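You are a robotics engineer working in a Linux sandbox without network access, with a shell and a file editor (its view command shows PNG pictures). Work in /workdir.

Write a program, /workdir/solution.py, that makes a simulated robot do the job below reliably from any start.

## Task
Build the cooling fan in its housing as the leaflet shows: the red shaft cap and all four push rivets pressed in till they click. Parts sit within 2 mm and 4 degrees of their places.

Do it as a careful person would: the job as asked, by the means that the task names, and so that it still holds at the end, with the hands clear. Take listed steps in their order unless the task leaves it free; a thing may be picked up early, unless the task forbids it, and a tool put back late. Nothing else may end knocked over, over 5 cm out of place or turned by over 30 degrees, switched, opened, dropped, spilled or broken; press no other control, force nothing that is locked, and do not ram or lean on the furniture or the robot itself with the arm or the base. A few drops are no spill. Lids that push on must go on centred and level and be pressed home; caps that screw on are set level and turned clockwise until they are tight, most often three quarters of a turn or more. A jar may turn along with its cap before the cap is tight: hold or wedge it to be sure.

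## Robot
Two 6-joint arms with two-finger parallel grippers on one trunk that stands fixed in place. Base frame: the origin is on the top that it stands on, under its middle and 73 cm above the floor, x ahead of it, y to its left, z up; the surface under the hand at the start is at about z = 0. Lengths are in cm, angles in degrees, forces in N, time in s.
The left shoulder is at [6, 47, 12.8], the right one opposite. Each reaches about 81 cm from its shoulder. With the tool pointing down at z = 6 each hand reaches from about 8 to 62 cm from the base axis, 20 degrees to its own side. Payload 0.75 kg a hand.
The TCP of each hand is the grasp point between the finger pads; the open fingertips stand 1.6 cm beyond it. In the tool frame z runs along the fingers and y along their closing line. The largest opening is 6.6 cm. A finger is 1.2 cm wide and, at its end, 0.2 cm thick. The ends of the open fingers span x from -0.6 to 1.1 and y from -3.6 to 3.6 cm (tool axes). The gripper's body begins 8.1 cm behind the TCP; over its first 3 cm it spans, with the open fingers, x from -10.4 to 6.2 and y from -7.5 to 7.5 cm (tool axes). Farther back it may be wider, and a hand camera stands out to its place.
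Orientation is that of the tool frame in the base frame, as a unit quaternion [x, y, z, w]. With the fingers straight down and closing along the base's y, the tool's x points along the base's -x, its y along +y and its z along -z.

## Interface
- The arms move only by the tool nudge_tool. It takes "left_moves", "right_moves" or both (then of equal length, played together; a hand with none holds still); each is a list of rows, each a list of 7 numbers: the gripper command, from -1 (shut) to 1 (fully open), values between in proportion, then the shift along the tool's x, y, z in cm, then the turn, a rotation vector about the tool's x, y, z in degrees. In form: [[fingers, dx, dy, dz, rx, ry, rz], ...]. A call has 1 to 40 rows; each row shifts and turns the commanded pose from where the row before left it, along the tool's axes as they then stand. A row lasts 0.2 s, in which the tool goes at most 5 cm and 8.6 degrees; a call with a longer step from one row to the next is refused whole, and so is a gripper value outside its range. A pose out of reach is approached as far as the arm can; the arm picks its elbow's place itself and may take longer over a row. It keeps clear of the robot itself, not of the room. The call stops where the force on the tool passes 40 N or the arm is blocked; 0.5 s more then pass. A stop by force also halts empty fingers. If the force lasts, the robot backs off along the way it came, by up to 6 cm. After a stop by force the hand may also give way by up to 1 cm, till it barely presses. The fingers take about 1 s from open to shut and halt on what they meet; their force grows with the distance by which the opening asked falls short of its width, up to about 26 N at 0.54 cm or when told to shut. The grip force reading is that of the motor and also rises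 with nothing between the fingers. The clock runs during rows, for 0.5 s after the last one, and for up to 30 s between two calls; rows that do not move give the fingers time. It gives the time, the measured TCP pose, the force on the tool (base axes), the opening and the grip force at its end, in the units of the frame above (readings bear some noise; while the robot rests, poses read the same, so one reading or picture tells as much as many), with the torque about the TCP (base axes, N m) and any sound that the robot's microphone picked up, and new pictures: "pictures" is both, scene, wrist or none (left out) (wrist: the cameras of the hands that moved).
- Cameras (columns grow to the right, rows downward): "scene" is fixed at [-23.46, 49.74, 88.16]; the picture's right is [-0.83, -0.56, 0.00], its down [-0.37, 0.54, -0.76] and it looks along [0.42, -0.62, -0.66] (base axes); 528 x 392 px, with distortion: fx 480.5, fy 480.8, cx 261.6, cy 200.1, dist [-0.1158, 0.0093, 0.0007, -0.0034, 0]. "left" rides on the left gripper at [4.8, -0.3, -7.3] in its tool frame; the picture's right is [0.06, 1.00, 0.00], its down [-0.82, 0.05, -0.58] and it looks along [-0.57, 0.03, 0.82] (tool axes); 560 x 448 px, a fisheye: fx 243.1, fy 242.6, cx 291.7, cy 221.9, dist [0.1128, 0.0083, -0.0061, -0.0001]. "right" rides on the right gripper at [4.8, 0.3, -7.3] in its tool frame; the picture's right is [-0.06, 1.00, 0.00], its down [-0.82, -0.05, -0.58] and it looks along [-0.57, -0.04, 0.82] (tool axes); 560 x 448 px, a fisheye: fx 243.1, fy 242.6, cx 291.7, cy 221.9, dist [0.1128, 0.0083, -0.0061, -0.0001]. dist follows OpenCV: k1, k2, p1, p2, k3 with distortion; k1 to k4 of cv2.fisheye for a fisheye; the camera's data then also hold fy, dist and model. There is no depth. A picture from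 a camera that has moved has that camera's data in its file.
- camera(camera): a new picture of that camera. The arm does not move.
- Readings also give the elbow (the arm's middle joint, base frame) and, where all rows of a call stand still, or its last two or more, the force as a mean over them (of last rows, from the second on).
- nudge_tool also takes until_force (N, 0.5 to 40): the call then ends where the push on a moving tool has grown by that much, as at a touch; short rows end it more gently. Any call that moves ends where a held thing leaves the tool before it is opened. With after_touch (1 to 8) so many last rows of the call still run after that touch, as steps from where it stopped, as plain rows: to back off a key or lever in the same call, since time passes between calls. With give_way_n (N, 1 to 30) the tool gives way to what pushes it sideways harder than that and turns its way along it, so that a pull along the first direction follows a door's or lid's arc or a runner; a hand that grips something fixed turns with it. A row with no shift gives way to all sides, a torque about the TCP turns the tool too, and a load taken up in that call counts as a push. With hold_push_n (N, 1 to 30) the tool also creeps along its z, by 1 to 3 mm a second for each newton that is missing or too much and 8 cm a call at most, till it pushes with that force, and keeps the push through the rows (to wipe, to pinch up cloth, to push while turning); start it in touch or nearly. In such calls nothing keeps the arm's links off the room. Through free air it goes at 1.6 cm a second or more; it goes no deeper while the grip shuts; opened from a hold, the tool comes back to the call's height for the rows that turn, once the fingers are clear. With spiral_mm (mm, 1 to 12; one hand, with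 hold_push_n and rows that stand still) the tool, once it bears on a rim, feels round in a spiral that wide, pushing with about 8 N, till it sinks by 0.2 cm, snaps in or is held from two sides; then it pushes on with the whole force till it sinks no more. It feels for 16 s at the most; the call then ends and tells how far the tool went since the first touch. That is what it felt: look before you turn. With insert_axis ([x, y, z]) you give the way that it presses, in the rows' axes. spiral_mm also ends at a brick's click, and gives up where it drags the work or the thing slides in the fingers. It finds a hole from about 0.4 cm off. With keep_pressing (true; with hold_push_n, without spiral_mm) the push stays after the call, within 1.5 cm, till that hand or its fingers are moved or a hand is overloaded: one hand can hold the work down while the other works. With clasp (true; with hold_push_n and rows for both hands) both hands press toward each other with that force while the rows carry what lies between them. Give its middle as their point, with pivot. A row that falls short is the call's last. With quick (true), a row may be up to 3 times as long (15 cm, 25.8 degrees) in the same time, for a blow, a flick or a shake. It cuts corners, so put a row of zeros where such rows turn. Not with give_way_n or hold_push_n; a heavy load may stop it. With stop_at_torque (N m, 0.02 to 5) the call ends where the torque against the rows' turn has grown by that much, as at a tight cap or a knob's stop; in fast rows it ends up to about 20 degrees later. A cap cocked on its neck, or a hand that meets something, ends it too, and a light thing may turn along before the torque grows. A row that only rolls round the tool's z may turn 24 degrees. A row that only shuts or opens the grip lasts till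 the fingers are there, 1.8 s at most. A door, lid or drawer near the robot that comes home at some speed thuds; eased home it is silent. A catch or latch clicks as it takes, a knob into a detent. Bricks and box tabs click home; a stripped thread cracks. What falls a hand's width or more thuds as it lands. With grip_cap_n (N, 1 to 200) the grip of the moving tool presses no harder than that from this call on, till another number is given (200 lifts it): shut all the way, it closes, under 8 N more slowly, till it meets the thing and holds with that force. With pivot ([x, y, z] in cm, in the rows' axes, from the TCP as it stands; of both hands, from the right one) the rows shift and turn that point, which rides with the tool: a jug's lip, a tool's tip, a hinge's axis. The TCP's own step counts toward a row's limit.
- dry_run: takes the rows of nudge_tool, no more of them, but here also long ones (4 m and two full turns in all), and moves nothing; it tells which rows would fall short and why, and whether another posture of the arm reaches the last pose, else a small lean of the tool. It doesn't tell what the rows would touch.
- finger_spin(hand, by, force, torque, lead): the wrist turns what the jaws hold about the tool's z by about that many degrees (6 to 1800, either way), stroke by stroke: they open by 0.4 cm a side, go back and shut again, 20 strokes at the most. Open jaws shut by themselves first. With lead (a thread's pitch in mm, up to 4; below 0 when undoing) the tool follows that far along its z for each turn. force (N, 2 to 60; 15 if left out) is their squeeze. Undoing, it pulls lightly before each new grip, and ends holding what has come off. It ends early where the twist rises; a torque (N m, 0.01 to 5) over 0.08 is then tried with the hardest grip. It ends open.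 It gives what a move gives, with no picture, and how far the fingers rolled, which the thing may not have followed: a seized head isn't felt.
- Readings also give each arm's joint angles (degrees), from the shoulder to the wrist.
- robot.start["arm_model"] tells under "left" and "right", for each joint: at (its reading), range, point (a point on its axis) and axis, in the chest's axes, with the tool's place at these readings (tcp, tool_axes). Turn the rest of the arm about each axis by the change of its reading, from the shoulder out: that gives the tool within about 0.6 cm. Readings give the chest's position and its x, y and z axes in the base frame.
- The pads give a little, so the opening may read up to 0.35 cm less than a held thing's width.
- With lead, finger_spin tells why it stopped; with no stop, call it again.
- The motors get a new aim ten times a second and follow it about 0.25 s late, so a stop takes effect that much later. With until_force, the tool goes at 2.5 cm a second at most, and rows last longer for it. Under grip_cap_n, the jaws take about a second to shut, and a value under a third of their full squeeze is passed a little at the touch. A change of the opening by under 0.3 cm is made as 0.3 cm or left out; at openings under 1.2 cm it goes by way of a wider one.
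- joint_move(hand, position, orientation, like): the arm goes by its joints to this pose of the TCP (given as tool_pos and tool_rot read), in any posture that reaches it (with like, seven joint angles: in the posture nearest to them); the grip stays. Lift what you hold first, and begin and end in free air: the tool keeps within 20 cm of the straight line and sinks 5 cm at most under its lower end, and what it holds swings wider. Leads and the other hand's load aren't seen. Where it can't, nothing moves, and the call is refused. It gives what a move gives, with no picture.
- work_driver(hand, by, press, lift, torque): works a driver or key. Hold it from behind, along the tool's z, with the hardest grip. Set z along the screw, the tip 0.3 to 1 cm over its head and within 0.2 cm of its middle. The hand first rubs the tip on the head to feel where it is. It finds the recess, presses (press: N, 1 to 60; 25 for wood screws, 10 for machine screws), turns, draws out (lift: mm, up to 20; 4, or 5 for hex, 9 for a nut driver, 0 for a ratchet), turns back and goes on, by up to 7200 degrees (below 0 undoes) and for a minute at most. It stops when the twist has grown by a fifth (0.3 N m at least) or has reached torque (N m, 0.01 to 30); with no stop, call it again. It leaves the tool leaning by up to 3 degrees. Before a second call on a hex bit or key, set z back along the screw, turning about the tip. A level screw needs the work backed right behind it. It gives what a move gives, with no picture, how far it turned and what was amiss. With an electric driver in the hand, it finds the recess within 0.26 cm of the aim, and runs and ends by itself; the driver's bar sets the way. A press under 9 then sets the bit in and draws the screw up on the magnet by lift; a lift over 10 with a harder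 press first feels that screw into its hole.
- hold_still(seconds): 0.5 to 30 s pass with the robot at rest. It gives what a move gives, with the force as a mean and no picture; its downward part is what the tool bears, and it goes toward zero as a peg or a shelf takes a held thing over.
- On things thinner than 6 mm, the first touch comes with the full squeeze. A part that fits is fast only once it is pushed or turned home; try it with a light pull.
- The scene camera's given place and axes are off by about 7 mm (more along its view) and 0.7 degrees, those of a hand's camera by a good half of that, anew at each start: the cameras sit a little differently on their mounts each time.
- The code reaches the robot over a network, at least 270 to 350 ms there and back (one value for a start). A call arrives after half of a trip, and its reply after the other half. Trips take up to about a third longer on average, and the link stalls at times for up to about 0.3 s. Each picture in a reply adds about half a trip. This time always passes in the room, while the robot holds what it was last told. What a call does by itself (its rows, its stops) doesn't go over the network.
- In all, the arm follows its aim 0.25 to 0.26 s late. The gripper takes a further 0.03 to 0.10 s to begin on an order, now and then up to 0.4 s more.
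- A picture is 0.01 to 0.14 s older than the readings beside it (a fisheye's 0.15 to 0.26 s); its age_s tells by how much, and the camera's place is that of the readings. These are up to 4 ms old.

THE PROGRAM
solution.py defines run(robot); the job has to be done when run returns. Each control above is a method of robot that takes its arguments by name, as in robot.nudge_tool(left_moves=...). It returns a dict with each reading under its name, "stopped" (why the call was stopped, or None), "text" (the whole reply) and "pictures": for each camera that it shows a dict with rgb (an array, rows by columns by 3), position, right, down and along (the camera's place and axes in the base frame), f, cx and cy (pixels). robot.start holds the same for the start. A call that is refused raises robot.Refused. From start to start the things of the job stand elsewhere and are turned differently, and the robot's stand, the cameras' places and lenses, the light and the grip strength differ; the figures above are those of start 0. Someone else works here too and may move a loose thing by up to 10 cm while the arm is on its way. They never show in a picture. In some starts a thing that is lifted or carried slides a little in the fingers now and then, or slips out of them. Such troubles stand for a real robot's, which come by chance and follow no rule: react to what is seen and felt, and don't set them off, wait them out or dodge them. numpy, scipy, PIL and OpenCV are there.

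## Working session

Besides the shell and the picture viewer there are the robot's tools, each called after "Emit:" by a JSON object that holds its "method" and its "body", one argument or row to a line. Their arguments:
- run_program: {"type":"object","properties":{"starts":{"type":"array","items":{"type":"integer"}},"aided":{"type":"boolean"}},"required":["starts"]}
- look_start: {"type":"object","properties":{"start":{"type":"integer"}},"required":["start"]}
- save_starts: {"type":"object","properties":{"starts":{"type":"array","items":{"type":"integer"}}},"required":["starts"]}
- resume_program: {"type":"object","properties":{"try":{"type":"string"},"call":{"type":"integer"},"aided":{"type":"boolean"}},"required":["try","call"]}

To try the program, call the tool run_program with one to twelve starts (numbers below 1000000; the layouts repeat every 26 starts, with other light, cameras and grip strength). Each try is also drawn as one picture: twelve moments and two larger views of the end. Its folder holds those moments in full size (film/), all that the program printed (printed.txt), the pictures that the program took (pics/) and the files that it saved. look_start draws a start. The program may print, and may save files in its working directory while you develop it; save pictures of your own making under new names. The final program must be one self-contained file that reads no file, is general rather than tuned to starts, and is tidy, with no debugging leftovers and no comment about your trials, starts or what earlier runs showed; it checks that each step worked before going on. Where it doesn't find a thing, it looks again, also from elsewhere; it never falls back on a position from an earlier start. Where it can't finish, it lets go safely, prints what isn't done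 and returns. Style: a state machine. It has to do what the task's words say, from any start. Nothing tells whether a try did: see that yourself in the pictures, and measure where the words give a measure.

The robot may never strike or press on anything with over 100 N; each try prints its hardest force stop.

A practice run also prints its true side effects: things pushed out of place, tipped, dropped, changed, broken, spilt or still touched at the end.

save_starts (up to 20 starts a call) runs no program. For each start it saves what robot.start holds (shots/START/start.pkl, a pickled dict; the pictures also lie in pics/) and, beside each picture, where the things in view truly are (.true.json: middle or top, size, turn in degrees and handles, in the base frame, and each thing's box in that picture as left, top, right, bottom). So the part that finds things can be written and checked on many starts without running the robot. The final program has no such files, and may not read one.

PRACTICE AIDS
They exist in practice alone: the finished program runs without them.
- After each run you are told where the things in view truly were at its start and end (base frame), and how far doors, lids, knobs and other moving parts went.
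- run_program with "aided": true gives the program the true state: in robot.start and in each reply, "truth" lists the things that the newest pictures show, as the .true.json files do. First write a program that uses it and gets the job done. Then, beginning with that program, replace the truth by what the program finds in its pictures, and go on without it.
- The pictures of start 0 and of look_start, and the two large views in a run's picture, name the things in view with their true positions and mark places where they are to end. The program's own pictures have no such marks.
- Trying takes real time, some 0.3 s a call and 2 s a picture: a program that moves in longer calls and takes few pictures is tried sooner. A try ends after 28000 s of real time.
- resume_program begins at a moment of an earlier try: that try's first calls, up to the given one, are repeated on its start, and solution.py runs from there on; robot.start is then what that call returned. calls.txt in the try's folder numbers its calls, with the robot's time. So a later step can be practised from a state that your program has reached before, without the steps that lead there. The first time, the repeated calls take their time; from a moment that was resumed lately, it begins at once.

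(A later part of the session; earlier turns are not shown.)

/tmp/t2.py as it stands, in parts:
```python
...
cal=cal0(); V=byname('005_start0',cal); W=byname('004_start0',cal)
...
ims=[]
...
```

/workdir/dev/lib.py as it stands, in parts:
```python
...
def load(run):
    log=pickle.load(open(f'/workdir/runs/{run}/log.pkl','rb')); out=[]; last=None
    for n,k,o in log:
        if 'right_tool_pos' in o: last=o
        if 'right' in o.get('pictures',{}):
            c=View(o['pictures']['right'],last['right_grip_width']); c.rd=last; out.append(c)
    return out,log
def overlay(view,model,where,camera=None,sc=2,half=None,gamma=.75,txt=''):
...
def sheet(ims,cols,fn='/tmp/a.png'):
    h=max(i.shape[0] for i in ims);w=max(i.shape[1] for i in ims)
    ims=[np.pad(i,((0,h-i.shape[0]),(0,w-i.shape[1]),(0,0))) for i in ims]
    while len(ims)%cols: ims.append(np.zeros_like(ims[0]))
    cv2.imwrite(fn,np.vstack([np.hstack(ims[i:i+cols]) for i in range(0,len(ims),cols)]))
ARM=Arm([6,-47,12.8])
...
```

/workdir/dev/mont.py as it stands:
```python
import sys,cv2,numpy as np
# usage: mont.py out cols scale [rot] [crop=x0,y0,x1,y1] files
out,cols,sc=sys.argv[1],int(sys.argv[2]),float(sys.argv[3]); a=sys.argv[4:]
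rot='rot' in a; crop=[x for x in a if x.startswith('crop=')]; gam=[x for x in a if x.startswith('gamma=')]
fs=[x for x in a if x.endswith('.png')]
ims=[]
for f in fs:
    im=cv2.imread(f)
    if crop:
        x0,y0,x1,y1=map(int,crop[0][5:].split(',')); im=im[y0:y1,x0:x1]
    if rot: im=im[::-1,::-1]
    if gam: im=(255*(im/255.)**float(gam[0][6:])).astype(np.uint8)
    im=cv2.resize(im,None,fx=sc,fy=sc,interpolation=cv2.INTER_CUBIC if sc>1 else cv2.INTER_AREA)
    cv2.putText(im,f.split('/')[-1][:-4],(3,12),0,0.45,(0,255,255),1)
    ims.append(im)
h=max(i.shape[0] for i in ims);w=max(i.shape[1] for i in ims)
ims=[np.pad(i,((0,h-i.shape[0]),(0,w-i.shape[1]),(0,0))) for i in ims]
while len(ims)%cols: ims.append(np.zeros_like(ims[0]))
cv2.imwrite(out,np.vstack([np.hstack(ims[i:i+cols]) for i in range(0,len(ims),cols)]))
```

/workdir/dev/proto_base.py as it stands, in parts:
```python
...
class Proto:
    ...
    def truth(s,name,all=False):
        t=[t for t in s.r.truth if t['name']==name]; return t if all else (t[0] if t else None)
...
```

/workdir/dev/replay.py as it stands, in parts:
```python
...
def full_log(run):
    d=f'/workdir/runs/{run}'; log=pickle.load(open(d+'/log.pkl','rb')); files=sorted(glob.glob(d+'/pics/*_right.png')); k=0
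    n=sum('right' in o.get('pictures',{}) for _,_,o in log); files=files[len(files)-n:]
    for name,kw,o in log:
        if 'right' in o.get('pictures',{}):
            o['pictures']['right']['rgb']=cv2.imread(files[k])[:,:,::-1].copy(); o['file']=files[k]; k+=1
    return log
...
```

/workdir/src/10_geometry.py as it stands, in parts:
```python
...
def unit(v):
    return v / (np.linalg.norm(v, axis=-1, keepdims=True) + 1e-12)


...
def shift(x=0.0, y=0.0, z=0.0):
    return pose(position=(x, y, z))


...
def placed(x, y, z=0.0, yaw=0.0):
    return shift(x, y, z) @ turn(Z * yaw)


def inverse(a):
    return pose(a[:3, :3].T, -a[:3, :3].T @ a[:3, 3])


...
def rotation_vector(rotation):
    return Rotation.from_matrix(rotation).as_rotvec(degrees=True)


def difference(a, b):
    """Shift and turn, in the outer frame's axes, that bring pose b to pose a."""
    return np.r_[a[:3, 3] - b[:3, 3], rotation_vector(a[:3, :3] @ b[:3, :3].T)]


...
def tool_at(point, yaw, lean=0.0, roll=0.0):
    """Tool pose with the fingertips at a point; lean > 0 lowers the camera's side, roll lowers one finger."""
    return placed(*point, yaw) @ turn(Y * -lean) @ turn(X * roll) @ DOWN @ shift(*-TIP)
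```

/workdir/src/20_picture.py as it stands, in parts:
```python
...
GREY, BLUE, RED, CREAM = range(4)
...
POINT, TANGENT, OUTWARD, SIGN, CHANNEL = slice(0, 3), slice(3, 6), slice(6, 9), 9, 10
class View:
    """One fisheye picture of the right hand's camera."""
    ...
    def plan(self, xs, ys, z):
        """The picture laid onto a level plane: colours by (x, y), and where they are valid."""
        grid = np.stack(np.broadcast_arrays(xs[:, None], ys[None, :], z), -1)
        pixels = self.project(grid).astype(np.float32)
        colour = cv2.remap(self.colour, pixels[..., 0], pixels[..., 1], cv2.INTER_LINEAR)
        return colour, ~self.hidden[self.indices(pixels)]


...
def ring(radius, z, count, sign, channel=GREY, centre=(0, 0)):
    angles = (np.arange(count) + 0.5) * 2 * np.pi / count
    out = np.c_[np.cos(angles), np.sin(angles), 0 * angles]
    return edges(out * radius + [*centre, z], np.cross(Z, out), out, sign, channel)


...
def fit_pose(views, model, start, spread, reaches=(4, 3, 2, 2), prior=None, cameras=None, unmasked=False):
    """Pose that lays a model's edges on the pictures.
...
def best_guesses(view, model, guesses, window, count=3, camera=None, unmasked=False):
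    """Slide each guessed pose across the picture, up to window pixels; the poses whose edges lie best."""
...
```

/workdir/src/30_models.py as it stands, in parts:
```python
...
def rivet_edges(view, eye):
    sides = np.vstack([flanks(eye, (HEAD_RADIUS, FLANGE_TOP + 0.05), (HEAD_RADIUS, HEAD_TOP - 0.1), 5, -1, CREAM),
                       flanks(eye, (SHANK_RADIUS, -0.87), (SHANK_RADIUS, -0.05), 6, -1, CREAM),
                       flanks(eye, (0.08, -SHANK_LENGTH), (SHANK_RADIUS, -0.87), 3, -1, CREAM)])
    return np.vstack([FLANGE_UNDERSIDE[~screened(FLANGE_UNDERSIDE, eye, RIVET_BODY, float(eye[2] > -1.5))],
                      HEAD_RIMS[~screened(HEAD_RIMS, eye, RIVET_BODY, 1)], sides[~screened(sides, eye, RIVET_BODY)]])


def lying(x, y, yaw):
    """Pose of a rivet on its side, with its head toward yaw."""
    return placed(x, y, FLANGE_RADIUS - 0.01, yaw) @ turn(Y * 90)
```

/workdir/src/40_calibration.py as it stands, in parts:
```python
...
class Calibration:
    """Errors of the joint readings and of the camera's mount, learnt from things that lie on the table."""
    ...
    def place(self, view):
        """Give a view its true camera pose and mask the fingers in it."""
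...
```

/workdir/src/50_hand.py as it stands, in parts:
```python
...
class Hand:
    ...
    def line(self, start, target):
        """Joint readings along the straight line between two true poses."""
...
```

View /tmp/a.png

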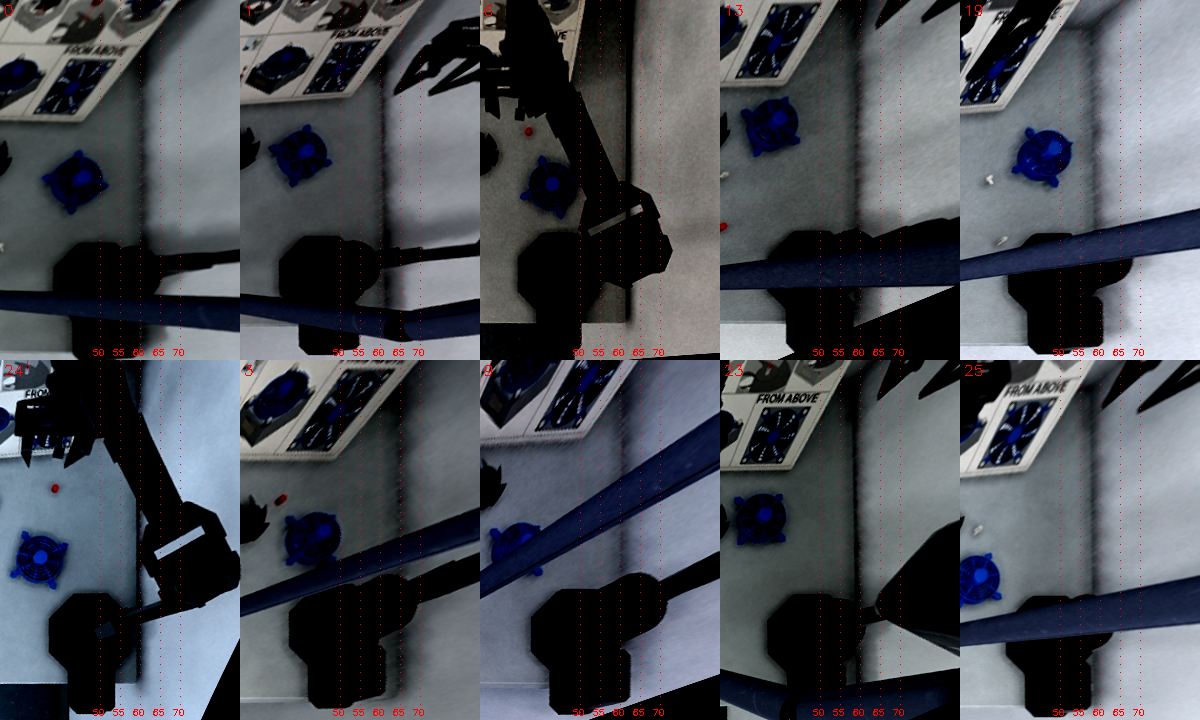

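```bash
cd /workdir && ls runs/014_start24/pics | grep right.png | tr '\n' ' '; python dev/mont.py /tmp/a.png 3 0.95 rot $(ls runs/014_start24/pics/*_right.png | sed -n '5,13p')
```

```text
000_right.png 007_right.png 009_right.png 012_right.png 014_right.png 018_right.png 022_right.png 026_right.png 029_right.png 033_right.png 037_right.png 041_right.png 044_right.png 048_right.png 053_right.png 056_right.png 062_right.png 066_right.png 071_right.png 075_right.png 080_right.png 085_right.png 
```

View /tmp/a.png

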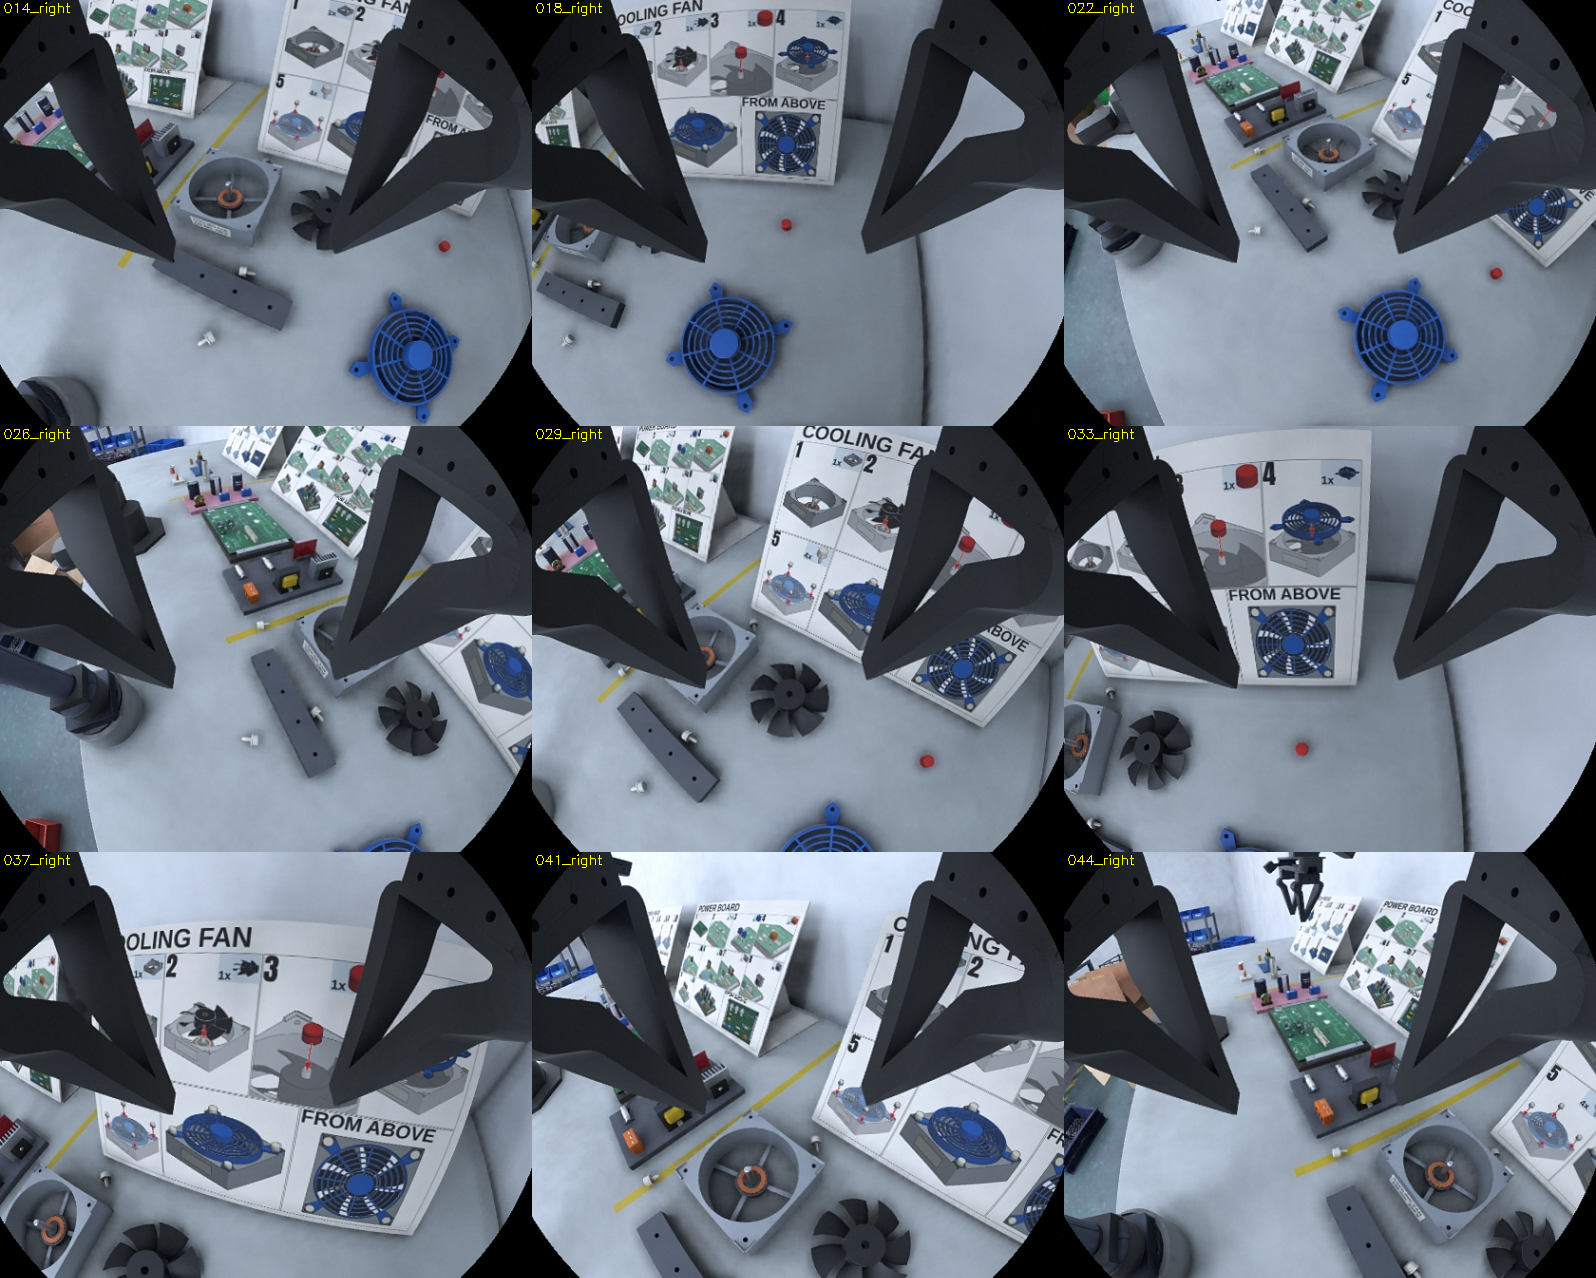

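```bash
cd /workdir && cat >> dev/lib.py <<'EOF'

sys.path.insert(0,'/workdir/dev')
from replay import full_log
def survey_data(run,first=5,count=8):
    log=full_log(run); g,m,o,toCal=pickle.load(open(f'/workdir/runs/{run}/cal.pkl','rb')); c=Calibration(ARM,g); c.mount=m; c.offsets=o
    views=[];truth={}
    for n,k,r in log:
        if 'right' in r.get('pictures',{}): v=c.place(View(r['pictures']['right'],r['right_grip_width'])); v.file=r['file']; views.append(v)
        for t in r.get('truth') or []: truth[(t['name'],tuple(t['centre']))]=t
    T=[(t['name'],toCal@placed(*t['centre'],t['yaw']),t) for t in truth.values()]
    return c,views,T
EOF
cat > /tmp/d1.py <<'EOF'
exec(open('/workdir/dev/lib.py').read())
xs=np.arange(58,-2,-.15); ys=np.arange(16,-56,-.15); ims=[]
for run in ('014_start1','014_start6','014_start13','014_start24'):
    c,views,T=survey_data(run); acc=0; W=0
    for v in views[5:13]:
        col,ok=v.plan(xs,ys,.6); grid=np.stack(np.broadcast_arrays(xs[:,None],ys[None,:],.6),-1); d=np.linalg.norm(grid-v.camera[:3,3],axis=-1)
        w=ok*(25/d)**12; acc=acc+col*w[...,None]; W=W+w
    m=acc/(W[...,None]+1e-9); warm=(m[...,0]-m[...,2])/(m.mean(-1)+.15)
    ims+=[np.clip(m[...,::-1]*150,0,255).astype(np.uint8),cv2.cvtColor(np.clip(128+warm*600,0,255).astype(np.uint8),cv2.COLOR_GRAY2BGR)]
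sheet(ims[::2]+ims[1::2],4)
EOF
python /tmp/d1.py
```

```text
(no output)
```

View /tmp/a.png

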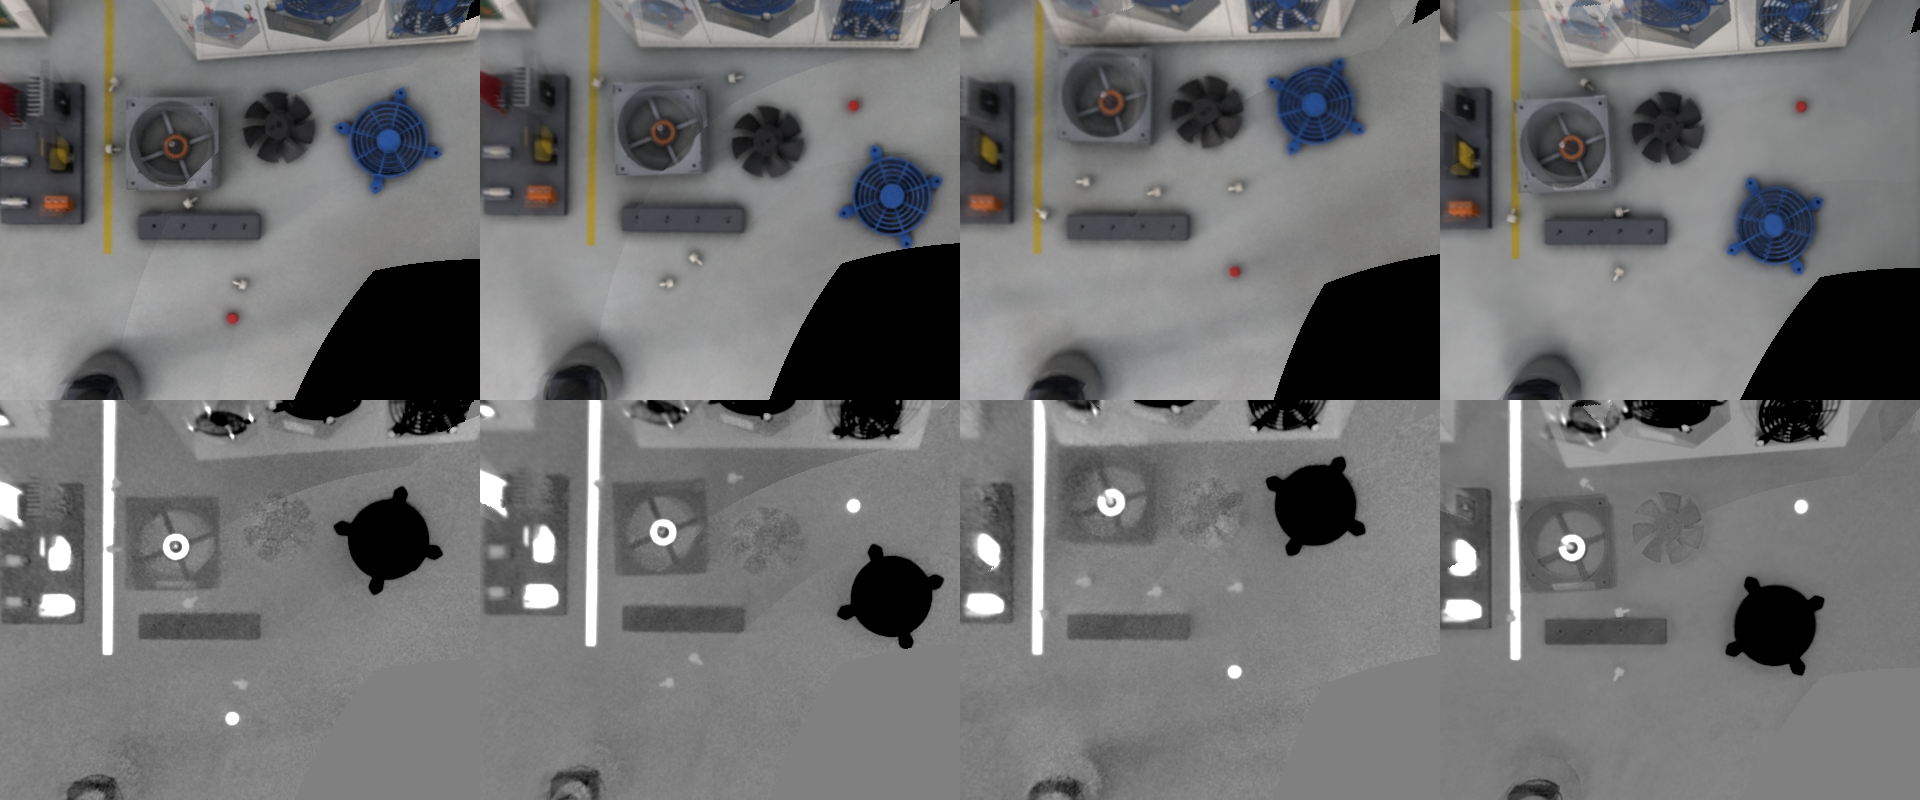

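```bash
cd /workdir && cat > /tmp/d2.py <<'EOF'
exec(open('/workdir/dev/lib.py').read())
ST=pickle.load(open('/workdir/dev/st011.pkl','rb')); c=Calibration(ARM,ST['given']); c.mount=ST['mount']; c.offsets=ST['offsets']
def views(run): return {i:c.place(View(r['pictures']['right'],r['right_grip_width'])) for i,(n,k,r) in enumerate(full_log(run)) if 'right' in r.get('pictures',{})}
V=views('013_start0')
GRIP=inverse(lying(0,0,180))@tool_at([-.38,0,.58],0,54); held=inverse(GRIP); ims=[]
def uns(ch):
    def m(view,eye):
        E=rivet_edges(view,eye).copy(); E[:,SIGN]=0; E[:,CHANNEL]=ch; return E
    return m
for i in (32,35,39,42,47,51,85,89,92,97,102,108):
    v=V[i]; line='%d'%i
    for model,um in ((uns(GREY),True),(uns(GREY),False),(rivet_edges,True)):
        g=[held@shift(x=d) for d in (-.3,-.15,0,.15,.3)]
        f=max([fit_pose([v],model,s,(.15,.03,.1,.5,1.5,.5),(3,2,2),held,[c.mount],um) for s in g],key=lambda f:f.matched)
        d=inverse(held)@f.pose; line+=' | %d %.2f %s %.1f'%(f.matched,f.share,d[:3,3],rotation_vector(d[:3,:3])[1])
        if model is not rivet_edges and um: v.hidden=v.blind; ims.append(overlay(v,model,f.pose,c.mount,5,26,txt=str(i))); c.place(v)
    print(line)
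V=views('011_start0'); H=ST['things']['housing']
for i in (124,128):
    v=V[i]; blue=cv2.dilate((v.channels[BLUE]>.12*(v.channels[GREY]+.3)).astype(np.uint8),np.ones((5,5)))>0; v.hidden=v.hidden|blue
    f=fit_pose([v],frame_edges,H,[.3,.3,.1,.2,.2,1],(4,3,2,2)); print(i,f.matched,f.share,difference(f.pose,H)); o=overlay(v,frame_edges,f.pose,None,1.4); ims2=globals().get('ims2',[])+[o]
sheet(ims,6,'/tmp/b.png'); a=cv2.imread('/tmp/b.png'); sheet([a,np.hstack(ims2)],1)
EOF
python /tmp/d2.py
```

```text
32 | 28 0.51 [-0.26  0.01 -0.13] 0.2 | 14 0.78 [-0.06 -0.01  0.02] 0.4 | 25 0.46 [ 0.2  -0.02  0.07] 0.1
35 | 43 0.80 [-0.02 -0.02  0.04] 0.6 | 17 0.94 [-0.02 -0.01  0.04] 0.4 | 34 0.61 [ 0.    0.01 -0.01] -0.1
39 | 35 0.64 [0.16 0.07 0.08] -0.3 | 12 0.67 [ 0.25 -0.01  0.09] -0.2 | 32 0.57 [-0.    0.    0.01] 0.0
42 | 32 0.57 [ 0.02 -0.01 -0.02] -1.0 | 15 0.79 [0.25 0.01 0.09] -0.1 | 35 0.62 [ 0.01 -0.    0.01] -0.4
47 | 33 0.59 [ 0.02  0.   -0.05] -0.5 | 14 0.78 [-0.    0.02 -0.  ] 0.0 | 31 0.55 [ 0.    0.01 -0.03] -0.1
51 | 33 0.59 [ 0.02 -0.02  0.01] -0.3 | 15 0.83 [ 0.03 -0.   -0.02] -0.5 | 30 0.54 [ 0.03 -0.02 -0.01] -0.6
85 | 42 0.78 [ 0.06 -0.01  0.06] 0.2 | 14 0.78 [ 0.07 -0.    0.05] 0.1 | 20 0.37 [ 0.14 -0.03  0.04] 0.1
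89 | 34 0.63 [ 0.38 -0.01  0.12] -0.1 | 16 0.94 [0.14 0.   0.13] 0.9 | 33 0.61 [ 0.36 -0.    0.09] -0.1
92 | 36 0.68 [ 0.13 -0.02  0.14] 1.4 | 15 0.94 [0.13 0.   0.13] 0.9 | 36 0.67 [0.37 0.01 0.1 ] -0.0
97 | 32 0.59 [ 0.38 -0.01  0.11] -0.2 | 14 0.78 [ 0.2  -0.01  0.03] -0.6 | 27 0.50 [ 0.16 -0.03  0.08] 0.6
102 | 29 0.53 [-0.15  0.04 -0.09] -0.3 | 13 0.72 [ 0.21 -0.02  0.04] -0.5 | 28 0.52 [ 0.35 -0.01  0.09] -0.0
108 | 36 0.67 [ 0.36 -0.01  0.07] -0.3 | 15 0.88 [ 0.18 -0.01  0.03] -0.5 | 31 0.57 [ 0.34 -0.02  0.08] 0.2
124 25 0.9615384615384616 [ 0.16  0.14  0.01 -0.01 -0.02 -0.47]
128 17 1.0 [ 0.14  0.13 -0.01 -0.   -0.02 -0.38]
```

View /tmp/a.png

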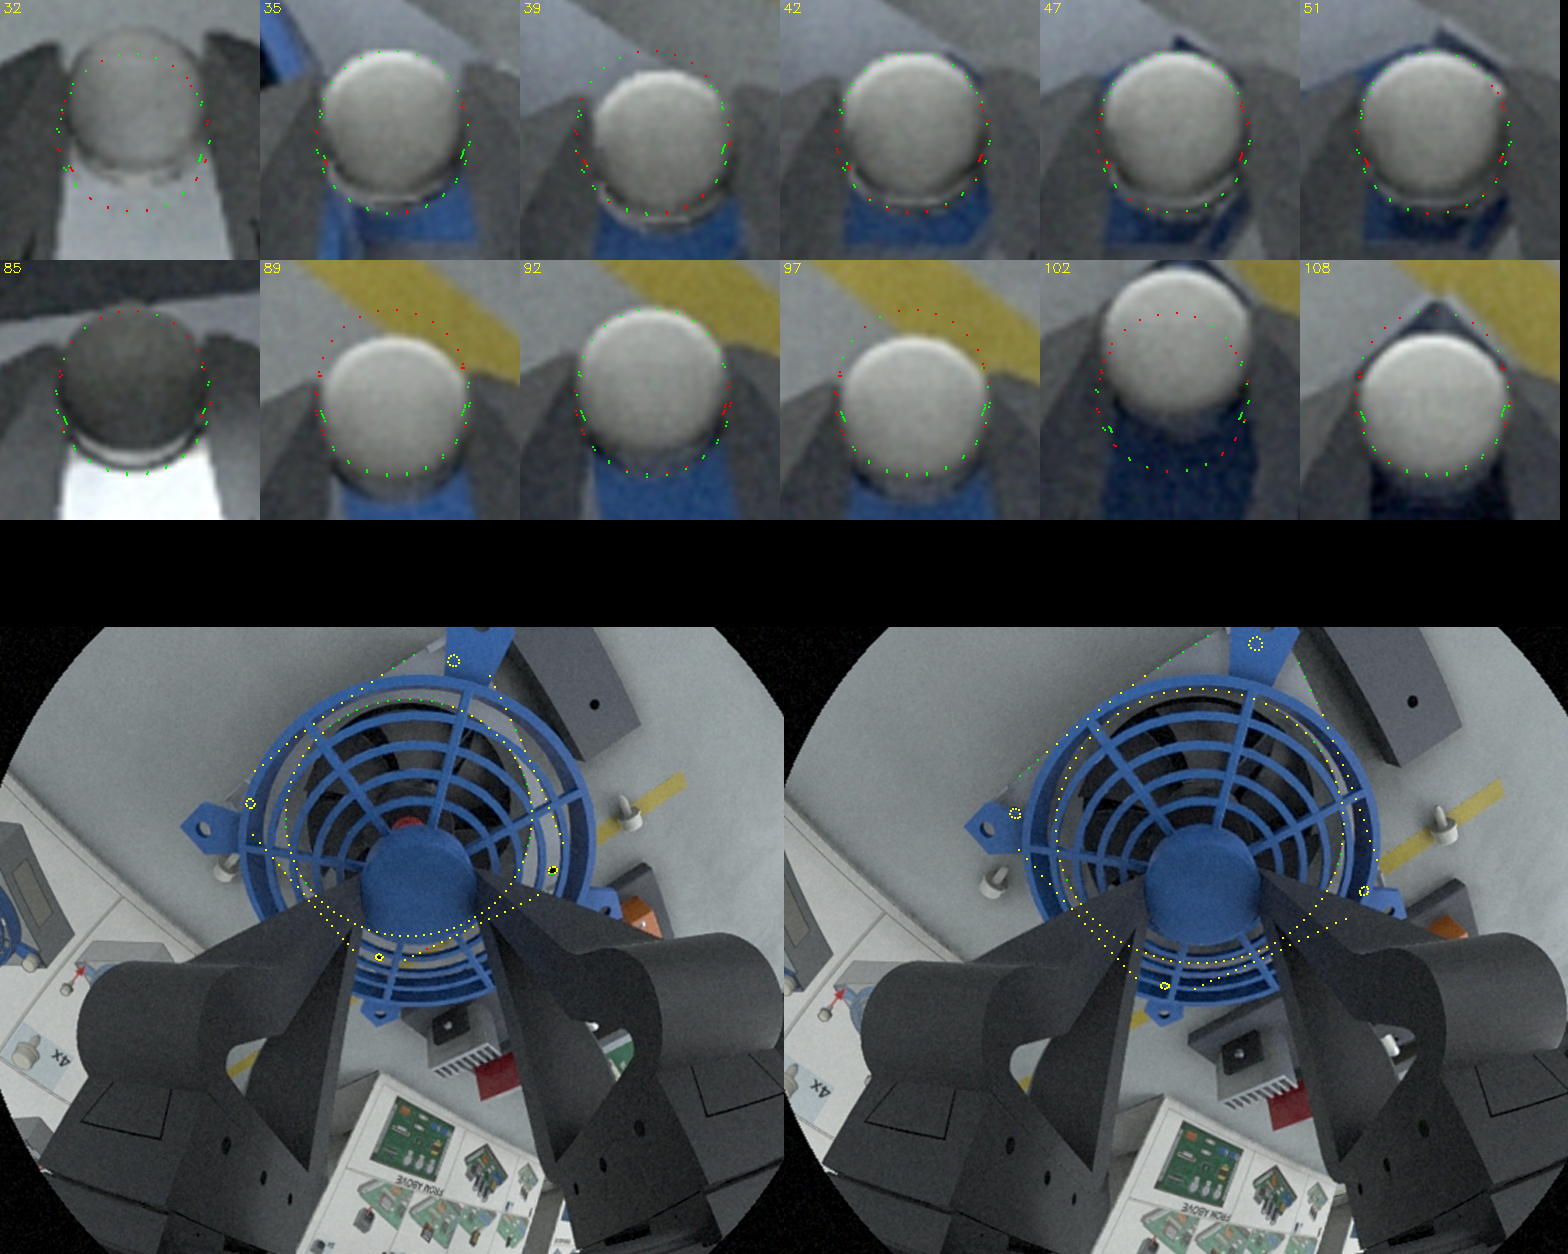

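```bash
cd /workdir && cat > /tmp/d2.py <<'EOF'
exec(open('/workdir/dev/lib.py').read())
ST=pickle.load(open('/workdir/dev/st011.pkl','rb')); c=Calibration(ARM,ST['given']); c.mount=ST['mount']; c.offsets=ST['offsets']
def views(run): return {i:c.place(View(r['pictures']['right'],r['right_grip_width'])) for i,(n,k,r) in enumerate(full_log(run)) if 'right' in r.get('pictures',{})}
V=views('013_start0')
GRIP=inverse(lying(0,0,180))@tool_at([-.38,0,.58],0,54); held=inverse(GRIP); ims=[]
def head(r,lim):
    R=ring(r,.87,40,-1,GREY)
    def m(view,eye): return R[(R[:,OUTWARD]@unit(eye*[1,1,0]))<lim]
    return m
for i in (35,39,42,47,51,89,92,97,102,108):
    v=V[i]; line='%d'%i
    for model in (head(.58,.3),head(.6,.3),head(.58,2)):
        g=best_guesses(v,model,[held],9,1,c.mount,True)
        f=fit_pose([v],model,g[0],(.3,.05,.05,.1,.1,.1),(3,2,2),held,[c.mount],True)
        d=inverse(held)@f.pose; line+=' | %d %.2f %s'%(f.matched,f.share,d[:3,3])
        if line.count('|')==1: v.hidden=v.blind; ims.append(overlay(v,model,f.pose,c.mount,5,26,txt=str(i))); c.place(v)
    print(line)
for i in (54,111):
    v=V[i]; w=shift(*([35.47,1.4,4.05] if i==54 else [24.97,2.79,4.05]))
    for model in (head(.58,.3),head(.58,2),rivet_edges):
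        g=best_guesses(v,model,[w],9,1); f=fit_pose([v],model,g[0],(.3,.3,.05,.1,.1,.1),(3,2,2),w); print(i,f.matched,f.share,difference(f.pose,w)[:3])
    ims.append(overlay(v,rivet_edges,f.pose,None,5,26,txt=str(i)))
sheet(ims,6)
EOF
python /tmp/d2.py
```

```text
35 | 17 0.71 [ 0.   -0.01 -0.  ] | 16 0.67 [-0.02 -0.01 -0.02] | 17 0.42 [ 0.   -0.01 -0.  ]
39 | 17 0.71 [ 0.   -0.01 -0.  ] | 16 0.67 [-0.02 -0.01 -0.02] | 18 0.45 [ 0.09 -0.04  0.06]
42 | 17 0.71 [ 0.   -0.01 -0.  ] | 16 0.67 [-0.02 -0.01 -0.02] | 18 0.45 [ 0.   -0.01 -0.  ]
47 | 17 0.71 [-0.01 -0.01 -0.01] | 15 0.62 [-0.03 -0.01 -0.03] | 17 0.42 [-0.01 -0.01 -0.01]
51 | 18 0.75 [ 0.01 -0.03  0.01] | 18 0.75 [-0.01 -0.03 -0.01] | 15 0.38 [0.1  0.01 0.06]
89 | 24 1.00 [ 0.16 -0.02  0.11] | 21 0.88 [ 0.14 -0.02  0.09] | 34 0.85 [ 0.18 -0.02  0.09]
92 | 23 0.96 [ 0.16 -0.02  0.11] | 22 0.92 [ 0.14 -0.02  0.09] | 32 0.80 [ 0.17 -0.01  0.1 ]
97 | 23 0.96 [ 0.16 -0.02  0.11] | 21 0.88 [ 0.14 -0.02  0.09] | 36 0.90 [ 0.18 -0.02  0.08]
102 | 23 0.96 [ 0.16 -0.02  0.11] | 21 0.88 [ 0.14 -0.02  0.09] | 33 0.82 [ 0.17 -0.02  0.1 ]
108 | 23 0.96 [ 0.15 -0.02  0.1 ] | 20 0.83 [ 0.13 -0.02  0.08] | 35 0.88 [ 0.16 -0.02  0.09]
54 21 0.875 [-0.12 -0.07  0.01]
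54 28 0.8235294117647058 [-0.12 -0.09  0.  ]
54 21 0.5384615384615384 [-0.12 -0.08  0.01]
111 17 0.7083333333333334 [-0.15 -0.09  0.  ]
111 31 0.775 [-0.14 -0.11  0.02]
111 31 0.5740740740740741 [-0.11 -0.11  0.03]
```

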